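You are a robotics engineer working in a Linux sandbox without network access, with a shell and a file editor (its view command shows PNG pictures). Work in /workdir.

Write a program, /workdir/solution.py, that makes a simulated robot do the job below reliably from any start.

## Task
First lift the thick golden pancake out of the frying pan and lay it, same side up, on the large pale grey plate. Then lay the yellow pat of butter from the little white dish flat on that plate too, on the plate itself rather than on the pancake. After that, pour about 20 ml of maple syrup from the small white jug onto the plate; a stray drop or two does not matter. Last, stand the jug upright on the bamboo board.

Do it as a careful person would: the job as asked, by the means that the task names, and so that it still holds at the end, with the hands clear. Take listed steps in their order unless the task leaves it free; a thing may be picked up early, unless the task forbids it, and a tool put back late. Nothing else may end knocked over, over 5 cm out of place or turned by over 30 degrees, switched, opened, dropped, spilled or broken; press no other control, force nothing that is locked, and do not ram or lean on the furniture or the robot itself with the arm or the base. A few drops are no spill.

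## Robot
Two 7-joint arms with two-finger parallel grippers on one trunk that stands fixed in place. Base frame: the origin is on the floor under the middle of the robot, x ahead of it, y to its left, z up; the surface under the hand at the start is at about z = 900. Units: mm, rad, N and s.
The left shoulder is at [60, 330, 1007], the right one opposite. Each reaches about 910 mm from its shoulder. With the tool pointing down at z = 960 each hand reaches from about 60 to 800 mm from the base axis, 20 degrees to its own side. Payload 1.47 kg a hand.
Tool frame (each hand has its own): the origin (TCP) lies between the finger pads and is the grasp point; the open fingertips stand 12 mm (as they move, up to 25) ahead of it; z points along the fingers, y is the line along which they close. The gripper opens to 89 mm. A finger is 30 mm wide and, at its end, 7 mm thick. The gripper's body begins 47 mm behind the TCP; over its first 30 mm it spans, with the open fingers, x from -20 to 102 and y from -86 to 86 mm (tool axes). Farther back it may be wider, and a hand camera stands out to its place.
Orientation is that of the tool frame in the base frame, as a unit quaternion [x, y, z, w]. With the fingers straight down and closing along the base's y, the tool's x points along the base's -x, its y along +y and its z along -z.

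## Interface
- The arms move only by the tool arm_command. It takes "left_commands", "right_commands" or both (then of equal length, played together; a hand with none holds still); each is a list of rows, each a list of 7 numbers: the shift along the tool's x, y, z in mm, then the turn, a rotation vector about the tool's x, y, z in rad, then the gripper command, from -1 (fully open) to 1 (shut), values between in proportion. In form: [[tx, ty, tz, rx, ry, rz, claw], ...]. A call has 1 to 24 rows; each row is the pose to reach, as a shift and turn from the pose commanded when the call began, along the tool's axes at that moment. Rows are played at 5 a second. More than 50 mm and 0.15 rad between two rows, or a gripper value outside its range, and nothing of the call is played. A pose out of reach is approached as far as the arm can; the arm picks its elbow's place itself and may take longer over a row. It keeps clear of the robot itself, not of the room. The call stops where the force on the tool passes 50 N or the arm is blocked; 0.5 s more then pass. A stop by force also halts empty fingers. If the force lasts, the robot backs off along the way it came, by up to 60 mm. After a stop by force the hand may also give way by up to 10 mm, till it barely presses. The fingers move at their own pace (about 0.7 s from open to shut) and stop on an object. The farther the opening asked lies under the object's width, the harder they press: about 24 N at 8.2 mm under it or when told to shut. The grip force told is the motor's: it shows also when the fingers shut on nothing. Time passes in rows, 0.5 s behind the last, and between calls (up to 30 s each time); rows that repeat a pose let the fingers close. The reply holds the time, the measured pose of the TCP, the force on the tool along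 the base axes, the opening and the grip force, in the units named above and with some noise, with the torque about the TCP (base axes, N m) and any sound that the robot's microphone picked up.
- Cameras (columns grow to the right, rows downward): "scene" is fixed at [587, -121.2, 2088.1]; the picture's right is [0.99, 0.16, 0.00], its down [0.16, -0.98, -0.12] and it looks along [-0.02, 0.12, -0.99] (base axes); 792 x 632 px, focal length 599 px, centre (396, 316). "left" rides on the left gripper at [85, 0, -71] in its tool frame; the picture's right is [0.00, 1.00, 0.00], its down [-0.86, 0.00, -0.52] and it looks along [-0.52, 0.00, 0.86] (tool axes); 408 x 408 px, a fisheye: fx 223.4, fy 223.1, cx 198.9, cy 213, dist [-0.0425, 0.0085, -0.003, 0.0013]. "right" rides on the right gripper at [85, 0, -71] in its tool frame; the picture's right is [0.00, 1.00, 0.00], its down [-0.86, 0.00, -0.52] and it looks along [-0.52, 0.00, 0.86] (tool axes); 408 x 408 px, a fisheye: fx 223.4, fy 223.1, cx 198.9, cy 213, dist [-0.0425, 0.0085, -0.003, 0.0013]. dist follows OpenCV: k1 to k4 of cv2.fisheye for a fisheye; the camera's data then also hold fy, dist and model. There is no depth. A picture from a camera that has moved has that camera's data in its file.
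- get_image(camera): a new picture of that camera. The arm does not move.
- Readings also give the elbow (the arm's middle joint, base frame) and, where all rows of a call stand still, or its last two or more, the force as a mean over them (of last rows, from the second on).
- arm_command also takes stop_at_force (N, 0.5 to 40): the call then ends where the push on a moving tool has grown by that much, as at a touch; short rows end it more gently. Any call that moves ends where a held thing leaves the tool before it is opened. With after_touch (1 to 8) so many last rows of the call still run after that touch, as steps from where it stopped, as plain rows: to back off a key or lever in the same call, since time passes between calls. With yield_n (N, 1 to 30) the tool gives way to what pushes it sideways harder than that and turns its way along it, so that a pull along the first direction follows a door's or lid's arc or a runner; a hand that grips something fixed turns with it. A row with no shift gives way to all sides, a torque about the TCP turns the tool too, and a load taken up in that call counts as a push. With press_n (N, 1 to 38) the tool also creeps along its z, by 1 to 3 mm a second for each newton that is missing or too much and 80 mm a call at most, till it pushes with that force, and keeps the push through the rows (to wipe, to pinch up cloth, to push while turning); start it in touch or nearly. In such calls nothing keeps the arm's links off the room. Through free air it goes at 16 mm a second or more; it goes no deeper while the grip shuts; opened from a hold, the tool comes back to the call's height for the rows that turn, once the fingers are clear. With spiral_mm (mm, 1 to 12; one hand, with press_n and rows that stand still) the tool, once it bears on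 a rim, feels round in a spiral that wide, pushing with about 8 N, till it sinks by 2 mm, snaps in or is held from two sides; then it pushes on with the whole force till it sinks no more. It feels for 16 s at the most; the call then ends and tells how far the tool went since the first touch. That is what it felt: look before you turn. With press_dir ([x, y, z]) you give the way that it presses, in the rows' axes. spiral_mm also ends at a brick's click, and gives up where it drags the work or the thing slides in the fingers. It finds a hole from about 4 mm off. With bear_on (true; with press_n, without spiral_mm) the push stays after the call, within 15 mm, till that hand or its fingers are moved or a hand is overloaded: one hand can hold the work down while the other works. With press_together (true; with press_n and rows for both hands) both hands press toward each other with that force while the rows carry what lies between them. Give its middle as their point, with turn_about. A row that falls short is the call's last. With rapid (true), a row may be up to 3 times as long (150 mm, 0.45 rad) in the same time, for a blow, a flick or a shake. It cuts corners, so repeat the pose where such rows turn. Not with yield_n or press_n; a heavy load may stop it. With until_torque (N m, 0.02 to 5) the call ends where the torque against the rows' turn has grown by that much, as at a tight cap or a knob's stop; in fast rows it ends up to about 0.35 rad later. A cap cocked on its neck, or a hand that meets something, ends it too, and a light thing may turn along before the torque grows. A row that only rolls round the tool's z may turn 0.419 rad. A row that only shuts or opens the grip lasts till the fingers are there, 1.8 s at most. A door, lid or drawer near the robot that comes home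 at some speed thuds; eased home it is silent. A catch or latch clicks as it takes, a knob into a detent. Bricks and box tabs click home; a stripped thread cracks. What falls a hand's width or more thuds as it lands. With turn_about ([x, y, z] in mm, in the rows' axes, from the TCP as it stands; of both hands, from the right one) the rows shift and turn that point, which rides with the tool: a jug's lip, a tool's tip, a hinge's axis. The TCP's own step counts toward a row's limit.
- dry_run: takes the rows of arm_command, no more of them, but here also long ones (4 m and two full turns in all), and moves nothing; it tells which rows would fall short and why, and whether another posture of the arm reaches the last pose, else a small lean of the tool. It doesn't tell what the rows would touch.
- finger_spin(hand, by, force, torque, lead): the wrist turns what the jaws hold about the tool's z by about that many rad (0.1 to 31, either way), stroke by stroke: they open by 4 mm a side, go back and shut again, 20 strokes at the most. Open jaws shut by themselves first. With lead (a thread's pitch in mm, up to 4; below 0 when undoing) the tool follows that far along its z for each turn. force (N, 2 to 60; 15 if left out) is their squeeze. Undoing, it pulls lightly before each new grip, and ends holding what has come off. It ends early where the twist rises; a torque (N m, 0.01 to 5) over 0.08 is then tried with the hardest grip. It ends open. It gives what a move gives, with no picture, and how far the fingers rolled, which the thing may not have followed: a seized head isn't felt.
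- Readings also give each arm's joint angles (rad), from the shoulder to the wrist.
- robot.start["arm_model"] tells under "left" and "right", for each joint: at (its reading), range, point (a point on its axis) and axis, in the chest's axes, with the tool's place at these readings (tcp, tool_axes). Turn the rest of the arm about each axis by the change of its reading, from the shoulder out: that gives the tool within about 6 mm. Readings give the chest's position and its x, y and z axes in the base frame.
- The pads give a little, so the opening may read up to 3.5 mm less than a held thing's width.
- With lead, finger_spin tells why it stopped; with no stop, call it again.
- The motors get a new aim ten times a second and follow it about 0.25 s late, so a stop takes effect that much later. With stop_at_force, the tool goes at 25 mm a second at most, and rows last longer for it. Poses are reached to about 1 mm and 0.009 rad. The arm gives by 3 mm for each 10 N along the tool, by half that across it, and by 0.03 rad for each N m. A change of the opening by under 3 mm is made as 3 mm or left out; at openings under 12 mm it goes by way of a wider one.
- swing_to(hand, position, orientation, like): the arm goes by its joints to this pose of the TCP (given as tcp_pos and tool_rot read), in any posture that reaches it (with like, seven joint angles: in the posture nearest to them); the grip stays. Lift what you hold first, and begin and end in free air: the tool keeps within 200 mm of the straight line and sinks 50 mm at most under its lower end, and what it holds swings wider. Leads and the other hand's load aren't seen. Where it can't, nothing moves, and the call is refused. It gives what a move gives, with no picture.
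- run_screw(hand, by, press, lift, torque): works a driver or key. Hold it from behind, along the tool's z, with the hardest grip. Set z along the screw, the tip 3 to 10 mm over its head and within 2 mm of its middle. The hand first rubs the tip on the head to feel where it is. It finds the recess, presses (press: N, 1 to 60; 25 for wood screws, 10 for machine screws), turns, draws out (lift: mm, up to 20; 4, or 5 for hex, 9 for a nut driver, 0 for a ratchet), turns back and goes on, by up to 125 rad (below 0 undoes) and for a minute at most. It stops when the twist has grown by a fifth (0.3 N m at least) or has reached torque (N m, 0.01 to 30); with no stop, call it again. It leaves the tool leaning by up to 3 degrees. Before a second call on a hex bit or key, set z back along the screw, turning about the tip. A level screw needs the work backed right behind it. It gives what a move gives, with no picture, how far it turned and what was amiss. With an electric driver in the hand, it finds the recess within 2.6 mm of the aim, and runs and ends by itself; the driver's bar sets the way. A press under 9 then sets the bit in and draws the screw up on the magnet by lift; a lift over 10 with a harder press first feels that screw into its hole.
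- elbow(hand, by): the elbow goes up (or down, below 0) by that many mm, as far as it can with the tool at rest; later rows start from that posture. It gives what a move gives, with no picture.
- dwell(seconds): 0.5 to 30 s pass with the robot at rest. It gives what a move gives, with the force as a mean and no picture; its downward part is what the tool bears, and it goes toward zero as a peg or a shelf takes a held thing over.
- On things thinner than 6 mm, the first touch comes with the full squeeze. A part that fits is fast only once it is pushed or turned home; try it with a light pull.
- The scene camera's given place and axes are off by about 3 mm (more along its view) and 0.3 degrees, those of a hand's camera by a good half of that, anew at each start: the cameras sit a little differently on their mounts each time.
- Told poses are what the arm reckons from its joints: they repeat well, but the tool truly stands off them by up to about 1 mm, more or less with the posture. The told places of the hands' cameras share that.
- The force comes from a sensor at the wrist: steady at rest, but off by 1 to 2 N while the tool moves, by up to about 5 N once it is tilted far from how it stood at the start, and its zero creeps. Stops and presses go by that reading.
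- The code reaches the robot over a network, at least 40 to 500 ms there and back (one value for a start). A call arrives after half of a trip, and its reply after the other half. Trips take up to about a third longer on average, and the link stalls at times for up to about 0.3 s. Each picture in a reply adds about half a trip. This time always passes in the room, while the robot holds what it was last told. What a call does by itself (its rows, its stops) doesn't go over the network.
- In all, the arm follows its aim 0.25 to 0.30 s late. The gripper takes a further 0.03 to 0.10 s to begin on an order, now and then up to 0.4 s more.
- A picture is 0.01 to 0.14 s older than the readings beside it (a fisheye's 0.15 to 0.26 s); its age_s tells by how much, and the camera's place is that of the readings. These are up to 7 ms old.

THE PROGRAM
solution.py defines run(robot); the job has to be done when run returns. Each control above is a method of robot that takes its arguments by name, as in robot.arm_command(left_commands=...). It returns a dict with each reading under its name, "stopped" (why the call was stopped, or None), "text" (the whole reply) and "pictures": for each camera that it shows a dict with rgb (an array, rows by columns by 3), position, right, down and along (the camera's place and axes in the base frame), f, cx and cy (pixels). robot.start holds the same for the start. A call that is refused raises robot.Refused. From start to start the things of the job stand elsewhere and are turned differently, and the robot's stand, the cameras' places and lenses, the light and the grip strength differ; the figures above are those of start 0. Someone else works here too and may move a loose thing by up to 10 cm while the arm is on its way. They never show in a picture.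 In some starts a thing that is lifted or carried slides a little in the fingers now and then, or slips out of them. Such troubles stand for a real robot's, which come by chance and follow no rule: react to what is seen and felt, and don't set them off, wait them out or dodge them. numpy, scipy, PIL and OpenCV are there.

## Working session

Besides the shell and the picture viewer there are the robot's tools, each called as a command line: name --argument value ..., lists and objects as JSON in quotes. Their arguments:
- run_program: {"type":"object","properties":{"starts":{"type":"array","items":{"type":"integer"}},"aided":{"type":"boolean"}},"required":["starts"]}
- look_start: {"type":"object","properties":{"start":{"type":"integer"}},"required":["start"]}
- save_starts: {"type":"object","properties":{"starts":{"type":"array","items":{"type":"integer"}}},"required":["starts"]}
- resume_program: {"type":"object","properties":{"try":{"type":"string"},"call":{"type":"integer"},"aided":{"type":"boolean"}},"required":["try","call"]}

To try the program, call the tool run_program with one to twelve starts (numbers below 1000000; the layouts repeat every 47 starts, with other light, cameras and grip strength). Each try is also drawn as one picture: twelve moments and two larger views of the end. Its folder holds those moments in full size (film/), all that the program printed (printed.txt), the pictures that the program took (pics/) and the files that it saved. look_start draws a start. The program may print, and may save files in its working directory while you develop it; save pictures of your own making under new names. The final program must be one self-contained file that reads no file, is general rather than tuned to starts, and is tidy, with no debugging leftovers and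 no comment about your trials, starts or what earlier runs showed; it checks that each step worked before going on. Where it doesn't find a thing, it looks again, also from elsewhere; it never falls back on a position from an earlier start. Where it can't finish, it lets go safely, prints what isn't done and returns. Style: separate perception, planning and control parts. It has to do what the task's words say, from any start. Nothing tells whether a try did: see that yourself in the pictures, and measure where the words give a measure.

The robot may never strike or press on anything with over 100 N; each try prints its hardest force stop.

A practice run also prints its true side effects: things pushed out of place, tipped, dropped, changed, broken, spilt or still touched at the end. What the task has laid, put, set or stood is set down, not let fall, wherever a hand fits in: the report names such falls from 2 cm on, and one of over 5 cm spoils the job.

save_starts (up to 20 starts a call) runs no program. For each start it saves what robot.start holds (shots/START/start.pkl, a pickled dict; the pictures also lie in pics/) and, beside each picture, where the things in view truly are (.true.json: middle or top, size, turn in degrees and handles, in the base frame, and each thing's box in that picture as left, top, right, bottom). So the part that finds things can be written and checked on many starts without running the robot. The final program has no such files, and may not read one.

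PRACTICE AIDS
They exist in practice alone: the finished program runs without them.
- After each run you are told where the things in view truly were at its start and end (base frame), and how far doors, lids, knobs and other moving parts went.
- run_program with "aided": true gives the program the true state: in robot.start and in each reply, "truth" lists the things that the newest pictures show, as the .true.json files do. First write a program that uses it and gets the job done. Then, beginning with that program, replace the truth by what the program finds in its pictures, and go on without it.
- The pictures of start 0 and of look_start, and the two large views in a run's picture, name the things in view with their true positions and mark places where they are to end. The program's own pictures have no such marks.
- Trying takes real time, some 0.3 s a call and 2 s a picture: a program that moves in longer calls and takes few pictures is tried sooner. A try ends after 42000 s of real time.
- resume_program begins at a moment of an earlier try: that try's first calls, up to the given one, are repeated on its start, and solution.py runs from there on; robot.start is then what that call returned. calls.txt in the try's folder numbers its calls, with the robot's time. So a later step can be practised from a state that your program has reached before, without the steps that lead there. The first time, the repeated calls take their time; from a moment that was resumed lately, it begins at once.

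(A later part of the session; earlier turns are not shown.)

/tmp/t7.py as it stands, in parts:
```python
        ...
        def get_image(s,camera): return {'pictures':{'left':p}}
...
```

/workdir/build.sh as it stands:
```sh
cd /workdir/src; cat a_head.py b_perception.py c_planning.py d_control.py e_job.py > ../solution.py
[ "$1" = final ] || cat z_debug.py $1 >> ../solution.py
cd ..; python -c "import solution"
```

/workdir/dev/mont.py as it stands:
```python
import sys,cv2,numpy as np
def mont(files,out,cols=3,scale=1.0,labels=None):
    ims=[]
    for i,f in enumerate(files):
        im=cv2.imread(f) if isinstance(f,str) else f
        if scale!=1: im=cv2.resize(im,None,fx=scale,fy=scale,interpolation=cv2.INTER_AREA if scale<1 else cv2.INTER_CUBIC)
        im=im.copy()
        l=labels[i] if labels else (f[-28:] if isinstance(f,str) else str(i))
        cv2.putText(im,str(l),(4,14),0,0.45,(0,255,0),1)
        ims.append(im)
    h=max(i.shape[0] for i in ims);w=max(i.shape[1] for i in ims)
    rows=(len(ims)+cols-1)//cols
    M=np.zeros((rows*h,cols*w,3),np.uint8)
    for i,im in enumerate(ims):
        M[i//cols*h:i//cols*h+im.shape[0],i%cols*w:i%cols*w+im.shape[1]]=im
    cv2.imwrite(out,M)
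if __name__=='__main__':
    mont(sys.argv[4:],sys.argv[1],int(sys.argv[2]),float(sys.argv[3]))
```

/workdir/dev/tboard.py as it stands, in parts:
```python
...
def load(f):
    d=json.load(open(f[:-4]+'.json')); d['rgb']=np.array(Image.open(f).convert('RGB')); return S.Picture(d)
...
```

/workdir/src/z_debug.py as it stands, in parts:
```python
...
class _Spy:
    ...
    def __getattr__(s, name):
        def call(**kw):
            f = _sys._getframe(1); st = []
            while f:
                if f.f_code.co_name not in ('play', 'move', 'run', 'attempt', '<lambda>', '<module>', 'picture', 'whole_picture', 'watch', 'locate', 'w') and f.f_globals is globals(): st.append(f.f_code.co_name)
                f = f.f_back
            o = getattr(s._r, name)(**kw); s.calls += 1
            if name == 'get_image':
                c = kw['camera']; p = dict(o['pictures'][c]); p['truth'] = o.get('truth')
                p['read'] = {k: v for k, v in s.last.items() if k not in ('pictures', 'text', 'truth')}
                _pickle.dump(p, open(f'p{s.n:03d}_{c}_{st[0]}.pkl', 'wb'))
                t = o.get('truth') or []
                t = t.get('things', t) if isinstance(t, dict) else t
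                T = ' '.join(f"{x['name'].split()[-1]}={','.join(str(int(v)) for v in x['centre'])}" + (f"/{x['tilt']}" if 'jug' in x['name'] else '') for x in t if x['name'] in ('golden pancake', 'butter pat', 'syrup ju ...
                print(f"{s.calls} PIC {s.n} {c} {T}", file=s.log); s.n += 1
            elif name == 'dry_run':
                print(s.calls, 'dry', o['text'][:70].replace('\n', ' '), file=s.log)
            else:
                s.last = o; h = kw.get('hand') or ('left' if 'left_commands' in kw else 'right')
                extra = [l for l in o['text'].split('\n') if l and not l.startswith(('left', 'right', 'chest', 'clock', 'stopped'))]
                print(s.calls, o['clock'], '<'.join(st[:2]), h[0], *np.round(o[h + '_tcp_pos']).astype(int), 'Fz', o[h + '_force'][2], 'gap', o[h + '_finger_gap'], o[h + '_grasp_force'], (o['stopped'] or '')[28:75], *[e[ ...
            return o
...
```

run_program --starts '[267718,418404,423603,162467,232497,769054,75905,119323,173490,289460]'

```text
start 267718: the program ran to its end; ended at 215 s after 124 calls; force stops 0; side effects: none; picture: runs/059_start267718/film.png
truly, at the start (base frame, mm): golden pancake middle [749.0, 409.0, 960.0]; serving plate middle [362.0, 156.0, 912.0], turned -93.0 degrees; butter pat middle [370.0, 400.0, 914.0]; syrup jug middle [294.0, -39.0, 940.0], turned -84.0 degrees; bamboo board top [662.0, -110.0, 918.0], turned -90.0 degrees; butter dish middle [370.0, 400.0, 910.0], turned -90.0 degrees; front right knob middle [577.0, 415.0, 916.0], turned to 0.0 degrees (shut 0.0, open 160.0); back right knob middle [577.0, 495.0, 916.0], turned to 0.0 degrees (shut 0.0, open 160.0); back left knob middle [577.0, 575.0, 916.0], turned to 0.0 degrees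 (shut 0.0, open 160.0); bamboo board middle [662.0, -110.0, 909.0], turned -90.0 degrees; fork middle [650.0, -152.0, 929.0], turned -2.0 degrees; front left knob middle [577.0, 655.0, 916.0], turned to 0.0 degrees (shut 0.0, open 160.0); oven temperature dial middle [237.0, 365.0, 806.0], turned to 0.0 degrees (shut 0.0, open 260.0); spoon middle [650.0, -195.0, 927.0], turned 1.0 degrees
truly, at the end (base frame, mm): golden pancake middle [406.0, 174.0, 923.0]; serving plate middle [362.0, 156.0, 912.0], turned -93.0 degrees; butter pat middle [318.0, 195.0, 912.0]; syrup jug middle [648.0, -80.0, 958.0], turned -158.0 degrees; bamboo board top [662.0, -110.0, 918.0], turned -90.0 degrees; butter dish middle [370.0, 400.0, 910.0], turned -90.0 degrees; back right knob middle [577.0, 495.0, 916.0], turned to 0.0 degrees (shut 0.0, open 160.0); small dark pancake middle [592.0, -478.0, 929.0]; back left knob middle [577.0, 575.0, 916.0], turned to 0.0 degrees (shut 0.0, open 160.0); front right knob middle [577.0, 415.0, 916.0], turned to 0.0 degrees (shut 0.0, open 160.0); oven temperature dial middle [237.0, 365.0, 806.0], turned to 0.0 degrees (shut 0.0, open 260.0); front left knob middle [577.0, 655.0, 916.0], turned to 0.0 degrees (shut 0.0, open 160.0)
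truly, parts that move: front right knob turns from 0 (shut) to 160 (open) degrees: 0 at the start, 0 to 0 on the way, 0 at the end; back right knob turns from 0 (shut) to 160 (open) degrees: 0 at the start, 0 to 0 on the way, 0 at the end; back left knob turns from 0 (shut) to 160 (open) degrees: 0 at the start, 0 to 0 on the way, 0 at the end; front left knob turns from 0 (shut) to 160 (open) degrees: 0 at the start, 0 to 0 on the way, 0 at the end; oven temperature dial turns from 0 (shut) to 260 (open) degrees: 0 at the start, 0 to 0 on the way, 0 at the end; oven mode dial turns from 0 (shut) to 270 (open) degrees: 0 at the start, 0 to 0 on the way, 0 at the end
Poured about 19 ml of syrup.
All done.

start 418404: the program ran to its end; ended at 194 s after 124 calls; force stops 0; side effects: none; picture: runs/059_start418404/film.png
truly, at the start (base frame, mm): golden pancake middle [749.0, 359.0, 960.0]; serving plate middle [390.0, 150.0, 912.0], turned -90.0 degrees; butter pat middle [370.0, 350.0, 914.0]; syrup jug middle [422.0, -169.0, 940.0], turned 125.0 degrees; bamboo board top [662.0, -160.0, 918.0], turned -90.0 degrees; butter dish middle [370.0, 350.0, 910.0], turned -90.0 degrees; front right knob middle [577.0, 365.0, 916.0], turned to 0.0 degrees (shut 0.0, open 160.0); oven temperature dial middle [237.0, 315.0, 806.0], turned to 0.0 degrees (shut 0.0, open 260.0); bamboo board middle [662.0, -160.0, 909.0], turned -90.0 degrees; fork middle [650.0, -202.0, 929.0], turned -2.0 degrees; back right knob middle [577.0, 445.0, 916.0], turned to 0.0 degrees (shut 0.0, open 160.0)
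truly, at the end (base frame, mm): golden pancake middle [434.0, 166.0, 922.0]; serving plate middle [390.0, 150.0, 912.0], turned -90.0 degrees; butter pat middle [348.0, 191.0, 912.0]; syrup jug middle [645.0, -128.0, 958.0], turned -162.0 degrees; bamboo board top [662.0, -160.0, 918.0], turned -90.0 degrees; butter dish middle [370.0, 350.0, 910.0], turned -90.0 degrees; back left knob middle [577.0, 525.0, 916.0], turned to 0.0 degrees (shut 0.0, open 160.0); small dark pancake middle [592.0, -528.0, 929.0]; back right knob middle [577.0, 445.0, 916.0], turned to 0.0 degrees (shut 0.0, open 160.0); front left knob middle [577.0, 605.0, 916.0], turned to 0.0 degrees (shut 0.0, open 160.0); front right knob middle [577.0, 365.0, 916.0], turned to 0.0 degrees (shut 0.0, open 160.0); cooling rack middle [650.0, -525.0, 908.0], turned -88.0 degrees
truly, parts that move: front right knob turns from 0 (shut) to 160 (open) degrees: 0 at the start, 0 to 0 on the way, 0 at the end; oven temperature dial turns from 0 (shut) to 260 (open) degrees: 0 at the start, 0 to 0 on the way, 0 at the end; back right knob turns from 0 (shut) to 160 (open) degrees: 0 at the start, 0 to 0 on the way, 0 at the end; back left knob turns from 0 (shut) to 160 (open) degrees: 0 at the start, 0 to 0 on the way, 0 at the end; front left knob turns from 0 (shut) to 160 (open) degrees: 0 at the start, 0 to 0 on the way, 0 at the end; oven mode dial turns from 0 (shut) to 270 (open) degrees: 0 at the start, 0 to 0 on the way, 0 at the end; top kitchen unit drawer slides from 0 (shut) to 475 (open) mm: 0 at the start, 0 to 0 on the way, 0 at the end
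Poured about 20 ml of syrup.
All done.

start 423603: the program ran to its end; ended at 264 s after 156 calls; force stops 0; side effects: none; picture: runs/059_start423603/film.png
truly, at the start (base frame, mm): golden pancake middle [749.0, 359.0, 960.0]; serving plate middle [390.0, 150.0, 912.0], turned -90.0 degrees; butter pat middle [370.0, 350.0, 914.0]; syrup jug middle [428.0, -276.0, 940.0], turned 23.0 degrees; bamboo board top [662.0, -160.0, 918.0], turned -90.0 degrees; butter dish middle [370.0, 350.0, 910.0], turned -90.0 degrees; bamboo board middle [662.0, -160.0, 909.0], turned -90.0 degrees; fork middle [650.0, -202.0, 929.0], turned -2.0 degrees; front right knob middle [577.0, 365.0, 916.0], turned to 0.0 degrees (shut 0.0, open 160.0); spoon middle [650.0, -245.0, 927.0], turned 1.0 degrees
truly, at the end (base frame, mm): golden pancake middle [433.0, 167.0, 922.0]; serving plate middle [390.0, 150.0, 912.0], turned -90.0 degrees; butter pat middle [347.0, 189.0, 912.0]; syrup jug middle [656.0, -129.0, 958.0], turned -152.0 degrees; bamboo board top [662.0, -160.0, 918.0], turned -90.0 degrees; butter dish middle [370.0, 350.0, 910.0], turned -90.0 degrees; back left knob middle [577.0, 525.0, 916.0], turned to 0.0 degrees (shut 0.0, open 160.0); small dark pancake middle [592.0, -528.0, 929.0]; back right knob middle [577.0, 445.0, 916.0], turned to 0.0 degrees (shut 0.0, open 160.0); front left knob middle [577.0, 605.0, 916.0], turned to 0.0 degrees (shut 0.0, open 160.0); front right knob middle [577.0, 365.0, 916.0], turned to 0.0 degrees (shut 0.0, open 160.0)
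truly, parts that move: front right knob turns from 0 (shut) to 160 (open) degrees: 0 at the start, 0 to 0 on the way, 0 at the end; back left knob turns from 0 (shut) to 160 (open) degrees: 0 at the start, 0 to 0 on the way, 0 at the end; back right knob turns from 0 (shut) to 160 (open) degrees: 0 at the start, 0 to 0 on the way, 0 at the end; front left knob turns from 0 (shut) to 160 (open) degrees: 0 at the start, 0 to 0 on the way, 0 at the end; oven mode dial turns from 0 (shut) to 270 (open) degrees: 0 at the start, 0 to 0 on the way, 0 at the end; oven temperature dial turns from 0 (shut) to 260 (open) degrees: 0 at the start, 0 to 0 on the way, 0 at the end; top kitchen unit drawer slides from 0 (shut) to 475 (open) mm: 0 at the start, 0 to 0 on the way, 0 at the end
Could not pour the syrup at this attempt: the load slipped
Poured about 19 ml of syrup.
All done.

start 162467: the program ran to its end; ended at 180 s after 117 calls; force stops 0; side effects: none; picture: runs/059_start162467/film.png
truly, at the start (base frame, mm): golden pancake middle [799.0, 309.0, 960.0]; serving plate middle [410.0, 88.0, 912.0], turned -87.0 degrees; butter pat middle [420.0, 300.0, 914.0]; syrup jug middle [376.0, -160.0, 940.0], turned 17.0 degrees; bamboo board top [712.0, -210.0, 918.0], turned -90.0 degrees; butter dish middle [420.0, 300.0, 910.0], turned -90.0 degrees
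truly, at the end (base frame, mm): golden pancake middle [452.0, 104.0, 922.0]; serving plate middle [410.0, 88.0, 912.0], turned -87.0 degrees; butter pat middle [368.0, 129.0, 912.0]; syrup jug middle [695.0, -178.0, 958.0], turned -166.0 degrees; bamboo board top [712.0, -210.0, 918.0], turned -90.0 degrees; butter dish middle [420.0, 300.0, 910.0], turned -90.0 degrees; oven mode dial middle [287.0, 605.0, 806.0], turned to 0.0 degrees (shut 0.0, open 270.0); back left knob middle [627.0, 475.0, 916.0], turned to 0.0 degrees (shut 0.0, open 160.0); front left knob middle [627.0, 555.0, 916.0], turned to 0.0 degrees (shut 0.0, open 160.0); small dark pancake middle [642.0, -578.0, 929.0]; back right knob middle [627.0, 395.0, 916.0], turned to 0.0 degrees (shut 0.0, open 160.0)
truly, parts that move: oven mode dial turns from 0 (shut) to 270 (open) degrees: 0 at the start, 0 to 0 on the way, 0 at the end; back left knob turns from 0 (shut) to 160 (open) degrees: 0 at the start, 0 to 0 on the way, 0 at the end; front left knob turns from 0 (shut) to 160 (open) degrees: 0 at the start, 0 to 0 on the way, 0 at the end; back right knob turns from 0 (shut) to 160 (open) degrees: 0 at the start, 0 to 0 on the way, 0 at the end; oven temperature dial turns from 0 (shut) to 260 (open) degrees: 0 at the start, 0 to 0 on the way, 0 at the end; front right knob turns from 0 (shut) to 160 (open) degrees: 0 at the start, 0 to 0 on the way, 0 at the end; top kitchen unit drawer slides from 0 (shut) to 475 (open) mm: 0 at the start, 0 to 0 on the way, 0 at the end; second kitchen unit drawer slides from 0 (shut) to 475 (open) mm: 0 at the start, 0 to 0 on the way, 0 at the end
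Poured about 20 ml of syrup.
All done.

start 232497: the program ran to its end; ended at 215 s after 124 calls; force stops 0; side effects: none; picture: runs/059_start232497/film.png
truly, at the start (base frame, mm): golden pancake middle [799.0, 309.0, 960.0]; serving plate middle [410.0, 88.0, 912.0], turned -87.0 degrees; butter pat middle [420.0, 300.0, 914.0]; syrup jug middle [376.0, -160.0, 940.0], turned 17.0 degrees; bamboo board top [712.0, -210.0, 918.0], turned -90.0 degrees; butter dish middle [420.0, 300.0, 910.0], turned -90.0 degrees
truly, at the end (base frame, mm): golden pancake middle [453.0, 106.0, 922.0]; serving plate middle [410.0, 88.0, 912.0], turned -87.0 degrees; butter pat middle [366.0, 127.0, 912.0]; syrup jug middle [683.0, -177.0, 958.0], turned -165.0 degrees; bamboo board top [712.0, -210.0, 918.0], turned -90.0 degrees; butter dish middle [420.0, 300.0, 910.0], turned -90.0 degrees; back left knob middle [627.0, 475.0, 916.0], turned to 0.0 degrees (shut 0.0, open 160.0); front left knob middle [627.0, 555.0, 916.0], turned to 0.0 degrees (shut 0.0, open 160.0); small dark pancake middle [642.0, -578.0, 929.0]; back right knob middle [627.0, 395.0, 916.0], turned to 0.0 degrees (shut 0.0, open 160.0)
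truly, parts that move: oven mode dial turns from 0 (shut) to 270 (open) degrees: 0 at the start, 0 to 0 on the way, 0 at the end; back left knob turns from 0 (shut) to 160 (open) degrees: 0 at the start, 0 to 0 on the way, 0 at the end; front left knob turns from 0 (shut) to 160 (open) degrees: 0 at the start, 0 to 0 on the way, 0 at the end; back right knob turns from 0 (shut) to 160 (open) degrees: 0 at the start, 0 to 0 on the way, 0 at the end; oven temperature dial turns from 0 (shut) to 260 (open) degrees: 0 at the start, 0 to 0 on the way, 0 at the end; front right knob turns from 0 (shut) to 160 (open) degrees: 0 at the start, 0 to 0 on the way, 0 at the end; top kitchen unit drawer slides from 0 (shut) to 475 (open) mm: 0 at the start, 0 to 0 on the way, 0 at the end
Poured about 21 ml of syrup.
All done.

start 769054: the program ran to its end; ended at 194 s after 124 calls; force stops 0; side effects: none; picture: runs/059_start769054/film.png
truly, at the start (base frame, mm): golden pancake middle [749.0, 409.0, 960.0]; serving plate middle [390.0, 200.0, 912.0], turned -90.0 degrees; butter pat middle [370.0, 400.0, 914.0]; syrup jug middle [364.0, -13.0, 940.0], turned -52.0 degrees; bamboo board top [662.0, -110.0, 918.0], turned -90.0 degrees; butter dish middle [370.0, 400.0, 910.0], turned -90.0 degrees
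truly, at the end (base frame, mm): golden pancake middle [433.0, 218.0, 922.0]; serving plate middle [390.0, 200.0, 912.0], turned -90.0 degrees; butter pat middle [345.0, 240.0, 912.0]; syrup jug middle [641.0, -80.0, 958.0], turned -150.0 degrees; bamboo board top [662.0, -110.0, 918.0], turned -90.0 degrees; butter dish middle [370.0, 400.0, 910.0], turned -90.0 degrees; back right knob middle [577.0, 495.0, 916.0], turned to 0.0 degrees (shut 0.0, open 160.0); small dark pancake middle [592.0, -478.0, 929.0]; back left knob middle [577.0, 575.0, 916.0], turned to 0.0 degrees (shut 0.0, open 160.0); front right knob middle [577.0, 415.0, 916.0], turned to 0.0 degrees (shut 0.0, open 160.0); front left knob middle [577.0, 655.0, 916.0], turned to 0.0 degrees (shut 0.0, open 160.0)
truly, parts that move: back right knob turns from 0 (shut) to 160 (open) degrees: 0 at the start, 0 to 0 on the way, 0 at the end; back left knob turns from 0 (shut) to 160 (open) degrees: 0 at the start, 0 to 0 on the way, 0 at the end; front right knob turns from 0 (shut) to 160 (open) degrees: 0 at the start, 0 to 0 on the way, 0 at the end; oven temperature dial turns from 0 (shut) to 260 (open) degrees: 0 at the start, 0 to 0 on the way, 0 at the end; front left knob turns from 0 (shut) to 160 (open) degrees: 0 at the start, 0 to 0 on the way, 0 at the end; oven mode dial turns from 0 (shut) to 270 (open) degrees: 0 at the start, 0 to 0 on the way, 0 at the end; top kitchen unit drawer slides from 0 (shut) to 475 (open) mm: 0 at the start, 0 to 0 on the way, 0 at the end; second kitchen unit drawer slides from 0 (shut) to 475 (open) mm: 0 at the start, 0 to 0 on the way, 0 at the end
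Poured about 20 ml of syrup.
All done.

start 75905: the program ran to its end; ended at 198 s after 118 calls; force stops 0; side effects: none; picture: runs/059_start75905/film.png
truly, at the start (base frame, mm): golden pancake middle [749.0, 359.0, 960.0]; serving plate middle [374.0, 162.0, 912.0], turned 180.0 degrees; butter pat middle [370.0, 350.0, 914.0]; syrup jug middle [439.0, -214.0, 940.0], turned -90.0 degrees; bamboo board top [662.0, -160.0, 918.0], turned -90.0 degrees; butter dish middle [370.0, 350.0, 910.0], turned -90.0 degrees
truly, at the end (base frame, mm): golden pancake middle [418.0, 179.0, 922.0]; serving plate middle [374.0, 162.0, 912.0], turned 180.0 degrees; butter pat middle [332.0, 203.0, 912.0]; syrup jug middle [641.0, -130.0, 958.0], turned -160.0 degrees; bamboo board top [662.0, -160.0, 918.0], turned -90.0 degrees; butter dish middle [370.0, 350.0, 910.0], turned -90.0 degrees; back left knob middle [577.0, 525.0, 916.0], turned to 0.0 degrees (shut 0.0, open 160.0); small dark pancake middle [592.0, -528.0, 929.0]; back right knob middle [577.0, 445.0, 916.0], turned to 0.0 degrees (shut 0.0, open 160.0); front left knob middle [577.0, 605.0, 916.0], turned to 0.0 degrees (shut 0.0, open 160.0); front right knob middle [577.0, 365.0, 916.0], turned to 0.0 degrees (shut 0.0, open 160.0); oven temperature dial middle [237.0, 315.0, 806.0], turned to 0.0 degrees (shut 0.0, open 260.0)
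truly, parts that move: back left knob turns from 0 (shut) to 160 (open) degrees: 0 at the start, 0 to 0 on the way, 0 at the end; back right knob turns from 0 (shut) to 160 (open) degrees: 0 at the start, 0 to 0 on the way, 0 at the end; front left knob turns from 0 (shut) to 160 (open) degrees: 0 at the start, 0 to 0 on the way, 0 at the end; front right knob turns from 0 (shut) to 160 (open) degrees: 0 at the start, 0 to 0 on the way, 0 at the end; oven mode dial turns from 0 (shut) to 270 (open) degrees: 0 at the start, 0 to 0 on the way, 0 at the end; oven temperature dial turns from 0 (shut) to 260 (open) degrees: 0 at the start, 0 to 0 on the way, 0 at the end; top kitchen unit drawer slides from 0 (shut) to 475 (open) mm: 0 at the start, 0 to 0 on the way, 0 at the end; second kitchen unit drawer slides from 0 (shut) to 475 (open) mm: 0 at the start, 0 to 0 on the way, 0 at the end
Poured about 20 ml of syrup.
All done.

start 119323: the program ran to its end; ended at 172 s after 115 calls; force stops 0; side effects: none; picture: runs/059_start119323/film.png
truly, at the start (base frame, mm): golden pancake middle [749.0, 359.0, 960.0]; serving plate middle [390.0, 150.0, 912.0], turned -90.0 degrees; butter pat middle [370.0, 350.0, 914.0]; syrup jug middle [361.0, -247.0, 940.0], turned 180.0 degrees; bamboo board top [662.0, -160.0, 918.0], turned -90.0 degrees; butter dish middle [370.0, 350.0, 910.0], turned -90.0 degrees; top kitchen unit drawer middle [497.0, -92.0, 778.0], slid to 0.0 (shut 0.0, open 475.0); front right knob middle [577.0, 365.0, 916.0], turned to 0.0 degrees (shut 0.0, open 160.0); bamboo board middle [662.0, -160.0, 909.0], turned -90.0 degrees
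truly, at the end (base frame, mm): golden pancake middle [434.0, 165.0, 922.0]; serving plate middle [390.0, 150.0, 912.0], turned -90.0 degrees; butter pat middle [350.0, 192.0, 912.0]; syrup jug middle [635.0, -128.0, 958.0], turned -163.0 degrees; bamboo board top [662.0, -160.0, 918.0], turned -90.0 degrees; butter dish middle [370.0, 350.0, 910.0], turned -90.0 degrees; back left knob middle [577.0, 525.0, 916.0], turned to 0.0 degrees (shut 0.0, open 160.0); small dark pancake middle [592.0, -528.0, 929.0]; back right knob middle [577.0, 445.0, 916.0], turned to 0.0 degrees (shut 0.0, open 160.0); front left knob middle [577.0, 605.0, 916.0], turned to 0.0 degrees (shut 0.0, open 160.0); front right knob middle [577.0, 365.0, 916.0], turned to 0.0 degrees (shut 0.0, open 160.0); oven mode dial middle [237.0, 655.0, 806.0], turned to 0.0 degrees (shut 0.0, open 270.0); oven temperature dial middle [237.0, 315.0, 806.0], turned to 0.0 degrees (shut 0.0, open 260.0)
truly, parts that move: top kitchen unit drawer slides from 0 (shut) to 475 (open) mm: 0 at the start, 0 to 0 on the way, 0 at the end; front right knob turns from 0 (shut) to 160 (open) degrees: 0 at the start, 0 to 0 on the way, 0 at the end; back left knob turns from 0 (shut) to 160 (open) degrees: 0 at the start, 0 to 0 on the way, 0 at the end; back right knob turns from 0 (shut) to 160 (open) degrees: 0 at the start, 0 to 0 on the way, 0 at the end; front left knob turns from 0 (shut) to 160 (open) degrees: 0 at the start, 0 to 0 on the way, 0 at the end; oven mode dial turns from 0 (shut) to 270 (open) degrees: 0 at the start, 0 to 0 on the way, 0 at the end; oven temperature dial turns from 0 (shut) to 260 (open) degrees: 0 at the start, 0 to 0 on the way, 0 at the end; second kitchen unit drawer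 slides from 0 (shut) to 475 (open) mm: 0 at the start, 0 to 0 on the way, 0 at the end
Poured about 21 ml of syrup.
All done.

start 173490: the program ran to its end; ended at 180 s after 119 calls; force stops 0; side effects: none; picture: runs/059_start173490/film.png
truly, at the start (base frame, mm): golden pancake middle [749.0, 409.0, 960.0]; serving plate middle [390.0, 200.0, 912.0], turned -90.0 degrees; butter pat middle [370.0, 400.0, 914.0]; syrup jug middle [323.0, 9.0, 940.0], turned -12.0 degrees; bamboo board top [662.0, -110.0, 918.0], turned -90.0 degrees; bamboo board middle [662.0, -110.0, 909.0], turned -90.0 degrees; fork middle [650.0, -152.0, 929.0], turned -2.0 degrees; top kitchen unit drawer middle [497.0, -42.0, 778.0], slid to 0.0 (shut 0.0, open 475.0); butter dish middle [370.0, 400.0, 910.0], turned -90.0 degrees; spoon middle [650.0, -195.0, 927.0], turned 1.0 degrees
truly, at the end (base frame, mm): golden pancake middle [434.0, 214.0, 922.0]; serving plate middle [390.0, 200.0, 912.0], turned -90.0 degrees; butter pat middle [351.0, 243.0, 912.0]; syrup jug middle [654.0, -80.0, 958.0], turned -146.0 degrees; bamboo board top [662.0, -110.0, 918.0], turned -90.0 degrees; butter dish middle [370.0, 400.0, 910.0], turned -90.0 degrees; back right knob middle [577.0, 495.0, 916.0], turned to 0.0 degrees (shut 0.0, open 160.0); small dark pancake middle [592.0, -478.0, 929.0]; back left knob middle [577.0, 575.0, 916.0], turned to 0.0 degrees (shut 0.0, open 160.0); front right knob middle [577.0, 415.0, 916.0], turned to 0.0 degrees (shut 0.0, open 160.0); front left knob middle [577.0, 655.0, 916.0], turned to 0.0 degrees (shut 0.0, open 160.0)
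truly, parts that move: top kitchen unit drawer slides from 0 (shut) to 475 (open) mm: 0 at the start, 0 to 0 on the way, 0 at the end; back right knob turns from 0 (shut) to 160 (open) degrees: 0 at the start, 0 to 0 on the way, 0 at the end; back left knob turns from 0 (shut) to 160 (open) degrees: 0 at the start, 0 to 0 on the way, 0 at the end; front right knob turns from 0 (shut) to 160 (open) degrees: 0 at the start, 0 to 0 on the way, 0 at the end; oven temperature dial turns from 0 (shut) to 260 (open) degrees: 0 at the start, 0 to 0 on the way, 0 at the end; front left knob turns from 0 (shut) to 160 (open) degrees: 0 at the start, 0 to 0 on the way, 0 at the end; oven mode dial turns from 0 (shut) to 270 (open) degrees: 0 at the start, 0 to 0 on the way, 0 at the end
Poured about 19 ml of syrup.
All done.

start 289460: the program ran to its end; ended at 279 s after 160 calls; force stops 0; side effects: none; picture: runs/059_start289460/film.png
truly, at the start (base frame, mm): golden pancake middle [749.0, 309.0, 960.0]; serving plate middle [382.0, 68.0, 912.0], turned 0.0 degrees; butter pat middle [370.0, 300.0, 914.0]; syrup jug middle [362.0, -241.0, 940.0], turned -32.0 degrees; bamboo board top [662.0, -210.0, 918.0], turned -90.0 degrees; butter dish middle [370.0, 300.0, 910.0], turned -90.0 degrees; front right knob middle [577.0, 315.0, 916.0], turned to 0.0 degrees (shut 0.0, open 160.0)
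truly, at the end (base frame, mm): golden pancake middle [429.0, 89.0, 922.0]; serving plate middle [384.0, 73.0, 912.0], turned -2.0 degrees; butter pat middle [339.0, 118.0, 912.0]; syrup jug middle [345.0, -132.0, 940.0], turned -69.0 degrees; bamboo board top [662.0, -210.0, 918.0], turned -90.0 degrees; butter dish middle [370.0, 300.0, 910.0], turned -90.0 degrees; back left knob middle [577.0, 475.0, 916.0], turned to 0.0 degrees (shut 0.0, open 160.0); front left knob middle [577.0, 555.0, 916.0], turned to 0.0 degrees (shut 0.0, open 160.0); small dark pancake middle [592.0, -578.0, 929.0]; back right knob middle [577.0, 395.0, 916.0], turned to 0.0 degrees (shut 0.0, open 160.0); front right knob middle [577.0, 315.0, 916.0], turned to 0.0 degrees (shut 0.0, open 160.0)
truly, parts that move: front right knob turns from 0 (shut) to 160 (open) degrees: 0 at the start, 0 to 0 on the way, 0 at the end; back left knob turns from 0 (shut) to 160 (open) degrees: 0 at the start, 0 to 0 on the way, 0 at the end; front left knob turns from 0 (shut) to 160 (open) degrees: 0 at the start, 0 to 0 on the way, 0 at the end; back right knob turns from 0 (shut) to 160 (open) degrees: 0 at the start, 0 to 0 on the way, 0 at the end; oven mode dial turns from 0 (shut) to 270 (open) degrees: 0 at the start, 0 to 0 on the way, 0 at the end; oven temperature dial turns from 0 (shut) to 260 (open) degrees: 0 at the start, 0 to 0 on the way, 0 at the end; top kitchen unit drawer slides from 0 (shut) to 475 (open) mm: 0 at the start, 0 to 0 on the way, 0 at the end; second kitchen unit drawer slides from 0 (shut) to 475 (open) mm: 0 at the start, 0 to 0 on the way, 0 at the end
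Could not pour the syrup at this attempt: the jug has slid in the fingers
Could not pour the syrup at this attempt: the load slipped
Could not pour the syrup at this attempt: the load slipped
Could not pour the syrup at this attempt: the load slipped
Could not pour the syrup at this attempt: the jug has slid in the fingers
Not done: pour the syrup; stand the jug on the board
```

```bash
cd /workdir; d=runs/059_start289460; sed -n '60,125p' $d/calls.txt | awk '{printf "%s:%s:%s ",$1,$2,substr($4,1,3)}'; echo; python - <<'E'
import sys,glob,json; sys.path.insert(0,'dev')
from mont import *
fs=sorted(glob.glob('runs/059_start289460/pics/*_right.png'))[1:]
L=[f[-13:-10]+' '+','.join(str(int(v)) for v in json.load(open(f[:-4]+'.json'))['position']) for f in fs]
print(L); mont(fs[:18],'/tmp/m.png',6,0.62,L)
E
```

```text
60:90.2:get 61:90.7:get 62:92.2:arm 63:94.9:swi 64:100.2:arm 65:100.5:get 66:101.7:arm 67:101.9:get 68:103.2:arm 69:104.6:arm 70:108.4:arm 71:109.7:arm 72:111.5:arm 73:116.4:arm 74:117.6:arm 75:117.8:get 76:118.9:arm 77:119.1:get 78:124.9:arm 79:126.5:arm 80:129.4:arm 81:133.2:dwe 82:134.4:arm 83:135.7:dwe 84:136.9:dwe 85:138.1:dwe 86:143.7:arm 87:149.2:arm 88:151.7:arm 89:153.1:arm 90:155.8:arm 91:156.7:arm 92:157.8:arm 93:159.3:arm 94:159.5:get 95:160.7:arm 96:160.9:get 97:162.3:arm 98:163.6:arm 99:167.4:arm 100:169.0:arm 101:170.8:arm 102:174.4:arm 103:175.6:dwe 104:176.9:dwe 105:178.1:dwe 106:181.9:arm 107:184.4:arm 108:185.8:arm 109:188.6:arm 110:189.5:arm 111:190.5:arm 112:191.8:arm 113:192.1:get 114:193.4:arm 115:193.7:get 116:195.1:arm 117:196.4:arm 118:200.2:arm 119:201.8:arm 120:203.6:arm 121:207.2:arm 122:208.5:dwe 123:209.7:dwe 124:210.9:dwe 125:214.9:arm 
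['081 351,-233,1128', '083 351,-234,1128', '093 327,0,1119', '095 329,1,1121', '116 353,-234,1128', '119 347,-228,1128', '139 346,-228,1129', '141 371,-241,1128', '160 370,-241,1129', '163 402,-251,1129', '176 329,2,1122', '178 327,1,1122']
```

View /tmp/m.png

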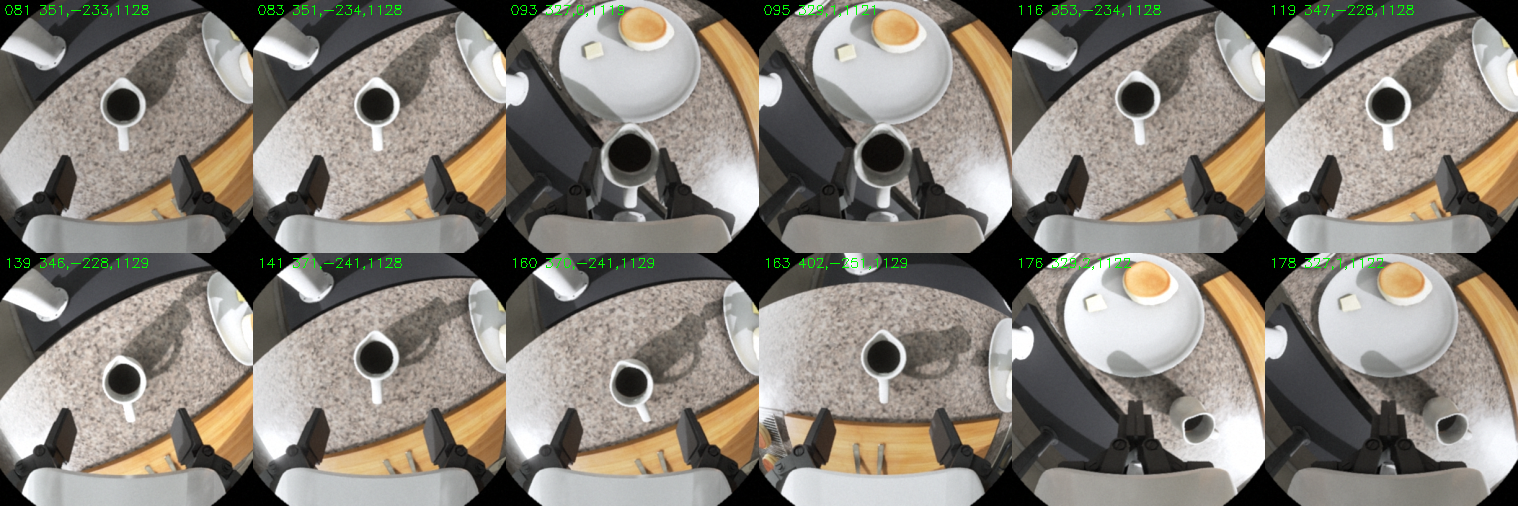

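```bash
cd /workdir; sed -i "s/'gap', o\[h + '_finger_gap'\]/'gap', o[h + '_finger_gap']/; s/(o\['stopped'\] or '')\[28:75\]/(o[h + '_ft_torque'] if h == 'right' else ''), (o['stopped'] or '')[28:62]/" src/z_debug.py; bash build.sh
```

```text
(no output)
```

run_program --starts '[289460]' --aided true

```text
start 289460: the program ran to its end; ended at 208 s after 124 calls; force stops 0; side effects: none; picture: runs/060_start289460/film.png
truly, at the start (base frame, mm): golden pancake middle [749.0, 309.0, 960.0]; serving plate middle [382.0, 68.0, 912.0], turned 0.0 degrees; butter pat middle [370.0, 300.0, 914.0]; syrup jug middle [362.0, -241.0, 940.0], turned -32.0 degrees; bamboo board top [662.0, -210.0, 918.0], turned -90.0 degrees; butter dish middle [370.0, 300.0, 910.0], turned -90.0 degrees; front right knob middle [577.0, 315.0, 916.0], turned to 0.0 degrees (shut 0.0, open 160.0)
truly, at the end (base frame, mm): golden pancake middle [425.0, 86.0, 922.0]; serving plate middle [382.0, 68.0, 912.0], turned 0.0 degrees; butter pat middle [338.0, 105.0, 912.0]; syrup jug middle [649.0, -177.0, 958.0], turned -164.0 degrees; bamboo board top [662.0, -210.0, 918.0], turned -90.0 degrees; butter dish middle [370.0, 300.0, 910.0], turned -90.0 degrees; back left knob middle [577.0, 475.0, 916.0], turned to 0.0 degrees (shut 0.0, open 160.0); front left knob middle [577.0, 555.0, 916.0], turned to 0.0 degrees (shut 0.0, open 160.0); small dark pancake middle [592.0, -578.0, 929.0]; back right knob middle [577.0, 395.0, 916.0], turned to 0.0 degrees (shut 0.0, open 160.0); front right knob middle [577.0, 315.0, 916.0], turned to 0.0 degrees (shut 0.0, open 160.0)
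truly, parts that move: front right knob turns from 0 (shut) to 160 (open) degrees: 0 at the start, 0 to 0 on the way, 0 at the end; back left knob turns from 0 (shut) to 160 (open) degrees: 0 at the start, 0 to 0 on the way, 0 at the end; front left knob turns from 0 (shut) to 160 (open) degrees: 0 at the start, 0 to 0 on the way, 0 at the end; back right knob turns from 0 (shut) to 160 (open) degrees: 0 at the start, 0 to 0 on the way, 0 at the end; oven mode dial turns from 0 (shut) to 270 (open) degrees: 0 at the start, 0 to 0 on the way, 0 at the end; oven temperature dial turns from 0 (shut) to 260 (open) degrees: 0 at the start, 0 to 0 on the way, 0 at the end; top kitchen unit drawer slides from 0 (shut) to 475 (open) mm: 0 at the start, 0 to 0 on the way, 0 at the end; second kitchen unit drawer slides from 0 (shut) to 475 (open) mm: 0 at the start, 0 to 0 on the way, 0 at the end
Poured about 20 ml of syrup.
All done.
```

```bash
cd /workdir; cp /tmp/sol_059.py solution.py; d=$(ls -d runs/06*_start289460 | tail -1); sed -n '/jug_spot/,$p' $d/log.txt | grep -v -E "^    |feels|travel" | sed -E 's/pancake=[^ ]* |plate=[^ ]* |pat=[^ ]* //g' | cut -c1-135 | head -60
```

```text
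65 PIC 22 right jug=362,-241,940/0
67 PIC 23 right jug=362,-241,940/0
68 102.1 set_gap<pick_jug r 398 -266 1035 Fz 0.5 gap 76.0 0.0 [-0.08, 0.08, 0.04] 
69 103.5 pick_jug<pour_syrup r 358 -239 1017 Fz 0.5 gap 76.0 0.1 [-0.11, -0.01, 0.03] 
70 107.2 pick_jug<pour_syrup r 357 -238 943 Fz 0.2 gap 76.0 0.1 [-0.06, 0.06, 0.03] 
71 109.1 set_gap<pick_jug r 357 -238 943 Fz 0.3 gap 59.6 28.4 [-0.13, 0.06, 0.04] 
72 110.8 pick_jug<pour_syrup r 357 -239 988 Fz -2.9 gap 59.6 28.2 [-0.08, 0.05, 0.03] 
73 115.7 pour_syrup r 292 -42 988 Fz -2.7 gap 59.6 28.4 [-0.04, 0.08, 0.02] 
74 116.9 approach<bring r 293 -42 1028 Fz -2.5 gap 59.6 27.5 [-0.03, 0.07, 0.01] 
75 PIC 24 right jug=290,-47,1026/0
76 118.2 approach<bring r 291 -45 1027 Fz -2.6 gap 59.6 27.8 [-0.08, 0.12, 0.01] 
77 PIC 25 right jug=288,-49,1025/0
78 124.3 pour_syrup r 331 66 1030 Fz -3.3 gap 59.6 27.5 [-0.08, 0.07, 0.01] 
79 126.0 pour_syrup r 335 76 1000 Fz -2.6 gap 59.6 27.9 [-0.02, 0.04, 0.0] 
80 128.5 pour_syrup r 335 77 1001 Fz -2.5 gap 59.6 28.1 [-0.11, 0.01, 0.02] 
81 132.2 wait<pour_syrup r 335 77 1001 Fz -2.3 gap 59.6 27.0 [-0.13, 0.01, 0.03] 
82 PIC 26 right jug=332,83,1003/43
83 133.8 pour_syrup r 334 78 1000 Fz -2.7 gap 59.6 27.6 [-0.09, 0.01, 0.02] 
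84 137.5 wait<pour_syrup r 334 78 1000 Fz -2.6 gap 59.6 27.9 [-0.08, 0.01, 0.01] 
85 PIC 27 right jug=331,83,1002/45
86 139.1 pour_syrup r 334 77 1002 Fz -2.6 gap 59.6 27.6 [-0.08, 0.02, 0.02] 
87 142.8 wait<pour_syrup r 334 77 1002 Fz -2.5 gap 59.6 28.0 [-0.08, 0.04, 0.03] 
88 PIC 28 right jug=332,82,1004/49
89 144.5 pour_syrup r 334 77 999 Fz -2.5 gap 59.6 28.2 [-0.06, 0.02, 0.01] 
90 148.2 wait<pour_syrup r 334 77 999 Fz -2.4 gap 59.6 27.9 [-0.07, 0.0, 0.01] 
91 PIC 29 right jug=331,82,1002/52
92 149.8 pour_syrup r 335 77 1000 Fz -2.3 gap 59.6 27.7 [-0.1, -0.01, 0.03] 
93 153.5 wait<pour_syrup r 334 77 1000 Fz -2.4 gap 59.6 28.3 [-0.11, 0.02, 0.05] 
94 PIC 30 right jug=332,82,1003/55
95 155.0 pour_syrup r 335 76 998 Fz -2.7 gap 59.6 27.4 [-0.1, 0.02, 0.04] 
96 158.8 wait<pour_syrup r 335 76 999 Fz -2.7 gap 59.6 27.7 [-0.09, 0.04, 0.05] 
97 PIC 31 right jug=333,81,1002/58
98 160.3 pour_syrup r 335 74 998 Fz -2.2 gap 59.6 27.8 [-0.13, 0.0, 0.04] 
99 164.0 wait<pour_syrup r 336 75 998 Fz -2.1 gap 59.6 27.6 [-0.13, -0.01, 0.03] 
100 PIC 32 right jug=333,79,1001/61
101 165.5 pour_syrup r 336 75 997 Fz -2.2 gap 59.6 28.1 [-0.15, 0.07, 0.1] 
102 169.2 wait<pour_syrup r 336 75 997 Fz -2.1 gap 59.6 28.3 [-0.16, 0.06, 0.1] 
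103 PIC 33 right jug=333,79,1001/64
104 170.8 pour_syrup r 336 73 995 Fz -2.1 gap 59.6 28.1 [-0.11, 0.02, 0.05] 
105 174.5 wait<pour_syrup r 336 73 995 Fz -2.3 gap 59.6 27.8 [-0.09, 0.01, 0.04] 
106 PIC 34 right jug=333,78,999/67
107 175.8 pour_syrup r 337 73 995 Fz -1.9 gap 59.6 27.2 [-0.14, 0.02, 0.08] 
108 179.6 wait<pour_syrup r 337 73 995 Fz -1.8 gap 59.6 27.7 [-0.14, 0.01, 0.07] 
109 PIC 35 right jug=334,77,999/68
110 182.9 pour_syrup r 336 75 1000 Fz -3.0 gap 59.6 28.1 [-0.05, 0.07, 0.0] 
111 186.7 wait<pour_syrup r 335 76 1000 Fz -2.7 gap 59.6 27.6 [-0.05, 0.06, 0.0] 
112 187.8 pour_syrup r 335 76 1029 Fz -2.8 gap 59.6 27.6 [-0.07, 0.06, 0.0] 
113 192.3 approach<bring r 526 -210 1027 Fz -2.6 gap 59.6 28.1 [-0.08, 0.09, -0.02] 
114 PIC 36 right jug=520,-212,1024/0
115 193.7 approach<bring r 525 -209 1028 Fz -2.9 gap 59.6 28.3 [-0.01, 0.04, -0.01] 
116 PIC 37 right jug=520,-210,1026/0
117 196.2 set_jug_on_board<stand_jug r 656 -176 1002 Fz -2.7 gap 59.6 27.5 [0.05, 0.1, 0.04] 
118 199.0 lower<set_down r 654 -176 960 Fz -1.7 gap 59.6 27.6 [0.0, 0.06, 0.01] ): the force on the tool changed b
119 200.4 set_gap<let_go r 654 -175 960 Fz 0.2 gap 88.8 0.1 [0.01, 0.05, 0.03] 
120 203.1 set_down<set_jug_on_board r 654 -175 1060 Fz 0.0 gap 88.8 0.1 [0.0, 0.1, 0.0] 
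122 PIC 38 right jug=649,-177,958/0
123 206.4 rise<rest r 608 -188 1100 Fz 0.2 gap 88.8 0.0 [0.0, 0.11, 0.01] 
124 208.4 rest r 300 -501 1197 Fz 0.3 gap 88.8 0.1 [-0.02, 0.0, -0.01] 
```

```bash
cd /workdir; cat > solution.py <<'E'
def run(robot):
    s = robot.start
    print({k[6:]: s[k] for k in ("right_tcp_pos", "right_finger_gap", "right_grasp_force", "right_force")}, s.get("stopped"))
    t = robot.get_image(camera="right").get("truth")
    t = t.get("things", t) if isinstance(t, dict) else t
    print([{k: x[k] for k in ("centre", "yaw", "tilt", "handles")} for x in t if x["name"] == "syrup jug"])
E
```

```text
(no output)
```

resume_program --try "059_start289460" --call 82 --aided true

```text
start 289460: the program ran to its end; ended at 135 s after 1 calls; force stops 0; side effects: syrup jug is still touched; picture: runs/061_start289460/film.png
truly, at the start (base frame, mm): golden pancake middle [749.0, 309.0, 960.0]; serving plate middle [382.0, 68.0, 912.0], turned 0.0 degrees; butter pat middle [370.0, 300.0, 914.0]; syrup jug middle [362.0, -241.0, 940.0], turned -32.0 degrees; bamboo board top [662.0, -210.0, 918.0], turned -90.0 degrees; butter dish middle [370.0, 300.0, 910.0], turned -90.0 degrees; front right knob middle [577.0, 315.0, 916.0], turned to 0.0 degrees (shut 0.0, open 160.0)
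truly, at the end (base frame, mm): golden pancake middle [429.0, 89.0, 922.0]; serving plate middle [384.0, 73.0, 912.0], turned -2.0 degrees; butter pat middle [339.0, 118.0, 912.0]; syrup jug middle [329.0, 93.0, 976.0], turned 116.0 degrees; bamboo board top [662.0, -210.0, 918.0], turned -90.0 degrees; butter dish middle [370.0, 300.0, 910.0], turned -90.0 degrees; oven temperature dial middle [237.0, 265.0, 806.0], turned to 0.0 degrees (shut 0.0, open 260.0); front right knob middle [577.0, 315.0, 916.0], turned to 0.0 degrees (shut 0.0, open 160.0); top kitchen unit drawer middle [497.0, -142.0, 778.0], slid to 0.0 (shut 0.0, open 475.0); back left knob middle [577.0, 475.0, 916.0], turned to 0.0 degrees (shut 0.0, open 160.0); front left knob middle [577.0, 555.0, 916.0], turned to 0.0 degrees (shut 0.0, open 160.0); back right knob middle [577.0, 395.0, 916.0], turned to 0.0 degrees (shut 0.0, open 160.0); oven mode dial middle [237.0, 605.0, 806.0], turned to 0.0 degrees (shut 0.0, open 270.0)
truly, parts that move: front right knob turns from 0 (shut) to 160 (open) degrees: 0 at the start, 0 to 0 on the way, 0 at the end; back left knob turns from 0 (shut) to 160 (open) degrees: 0 at the start, 0 to 0 on the way, 0 at the end; front left knob turns from 0 (shut) to 160 (open) degrees: 0 at the start, 0 to 0 on the way, 0 at the end; back right knob turns from 0 (shut) to 160 (open) degrees: 0 at the start, 0 to 0 on the way, 0 at the end; oven mode dial turns from 0 (shut) to 270 (open) degrees: 0 at the start, 0 to 0 on the way, 0 at the end; oven temperature dial turns from 0 (shut) to 260 (open) degrees: 0 at the start, 0 to 0 on the way, 0 at the end; top kitchen unit drawer slides from 0 (shut) to 475 (open) mm: 0 at the start, 0 to 0 on the way, 0 at the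 end; second kitchen unit drawer slides from 0 (shut) to 475 (open) mm: 0 at the start, 0 to 0 on the way, 0 at the end
{'tcp_pos': [335.8, 80.9, 1024.3], 'finger_gap': 49.2, 'grasp_force': 27.0, 'force': [-0.5, 0.9, -2.4]} None
[{'centre': [329.0, 93.0, 975.0], 'yaw': 116.0, 'tilt': 11, 'handles': [[312.0, 128.0, 994.0]]}]
```

resume_program --try "059_start289460" --call 102 --aided true

```text
start 289460: the program ran to its end; ended at 176 s after 1 calls; force stops 0; side effects: syrup jug is still touched; picture: runs/062_start289460/film.png
truly, at the start (base frame, mm): golden pancake middle [749.0, 309.0, 960.0]; serving plate middle [382.0, 68.0, 912.0], turned 0.0 degrees; butter pat middle [370.0, 300.0, 914.0]; syrup jug middle [362.0, -241.0, 940.0], turned -32.0 degrees; bamboo board top [662.0, -210.0, 918.0], turned -90.0 degrees; butter dish middle [370.0, 300.0, 910.0], turned -90.0 degrees; front right knob middle [577.0, 315.0, 916.0], turned to 0.0 degrees (shut 0.0, open 160.0)
truly, at the end (base frame, mm): golden pancake middle [429.0, 89.0, 922.0]; serving plate middle [384.0, 73.0, 912.0], turned -2.0 degrees; butter pat middle [339.0, 118.0, 912.0]; syrup jug middle [289.0, -44.0, 985.0], turned -130.0 degrees; bamboo board top [662.0, -210.0, 918.0], turned -90.0 degrees; butter dish middle [370.0, 300.0, 910.0], turned -90.0 degrees; oven temperature dial middle [237.0, 265.0, 806.0], turned to 0.0 degrees (shut 0.0, open 260.0); back left knob middle [577.0, 475.0, 916.0], turned to 0.0 degrees (shut 0.0, open 160.0); front left knob middle [577.0, 555.0, 916.0], turned to 0.0 degrees (shut 0.0, open 160.0); back right knob middle [577.0, 395.0, 916.0], turned to 0.0 degrees (shut 0.0, open 160.0); bamboo board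 middle [662.0, -210.0, 909.0], turned -90.0 degrees; front right knob middle [577.0, 315.0, 916.0], turned to 0.0 degrees (shut 0.0, open 160.0); fork middle [650.0, -252.0, 929.0], turned -2.0 degrees
truly, parts that move: front right knob turns from 0 (shut) to 160 (open) degrees: 0 at the start, 0 to 0 on the way, 0 at the end; oven temperature dial turns from 0 (shut) to 260 (open) degrees: 0 at the start, 0 to 0 on the way, 0 at the end; back left knob turns from 0 (shut) to 160 (open) degrees: 0 at the start, 0 to 0 on the way, 0 at the end; front left knob turns from 0 (shut) to 160 (open) degrees: 0 at the start, 0 to 0 on the way, 0 at the end; back right knob turns from 0 (shut) to 160 (open) degrees: 0 at the start, 0 to 0 on the way, 0 at the end
{'tcp_pos': [291.7, -41.0, 985.9], 'finger_gap': 59.6, 'grasp_force': 27.6, 'force': [0.7, -0.2, -2.7]} None
[{'centre': [290.0, -43.0, 986.0], 'yaw': -130.0, 'tilt': 0, 'handles': [[262.0, -75.0, 996.0]]}]
```

```bash
cd /workdir; cp /tmp/sol_059.py solution.py; sed -n '134,162p' runs/059_start289460/calls.txt | awk '{printf "%s:%s:%s ",$1,$2,substr($4,1,3)}'; echo; sed -n '66,112p' runs/059_start423603/calls.txt | awk '{printf "%s:%s:%s ",$1,$2,substr($4,1,3)}'; echo; sed -n '64,90p' runs/058_start90816/calls.txt | awk '{printf "%s:%s:%s ",$1,$2,substr($4,1,3)}'
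```

```text
134:227.6:get 135:229.0:arm 136:230.4:arm 137:234.1:arm 138:235.9:arm 139:237.7:arm 140:242.3:arm 141:243.6:dwe 142:244.8:dwe 143:246.1:dwe 144:247.7:arm 145:251.0:arm 146:251.2:get 147:252.3:arm 148:252.6:get 149:258.3:arm 150:260.0:arm 151:262.9:arm 152:266.7:dwe 153:267.9:arm 154:269.1:dwe 155:270.3:dwe 156:271.5:dwe 157:272.6:arm 158:274.2:arm 159:275.7:arm 160:279.1:swi 
66:93.5:arm 67:97.2:arm 68:98.8:arm 69:100.6:arm 70:103.4:arm 71:104.6:dwe 72:105.8:dwe 73:107.0:dwe 74:110.4:arm 75:113.0:arm 76:114.3:arm 77:117.0:arm 78:118.0:arm 79:118.9:arm 80:120.3:arm 81:120.5:get 82:121.9:arm 83:122.1:get 84:123.5:arm 85:124.8:arm 86:128.7:arm 87:130.3:arm 88:132.1:arm 89:137.7:arm 90:143.2:arm 91:144.4:arm 92:144.6:get 93:145.7:arm 94:145.9:get 95:151.6:arm 96:153.1:arm 97:155.7:arm 98:159.4:dwe 99:159.6:get 100:160.9:arm 101:164.7:dwe 102:164.9:get 103:166.2:arm 104:169.9:dwe 105:170.1:get 106:171.4:arm 107:175.1:dwe 108:175.3:get 109:176.7:arm 110:180.4:dwe 111:180.6:get 112:181.9:arm 
64:81.5:get 65:82.7:arm 66:84.0:arm 67:87.6:arm 68:89.1:arm 69:90.8:arm 70:91.9:dwe 71:93.0:dwe 72:94.1:dwe 73:95.2:arm 74:96.5:arm 75:99.3:arm 76:100.1:arm 77:100.9:arm 78:102.4:arm 79:102.5:get 80:103.5:arm 81:103.6:get 82:104.8:arm 83:106.2:arm 84:109.8:arm 85:111.6:arm 86:113.3:arm 87:117.6:arm 88:118.6:arm 89:118.8:get 90:119.7:arm 
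```

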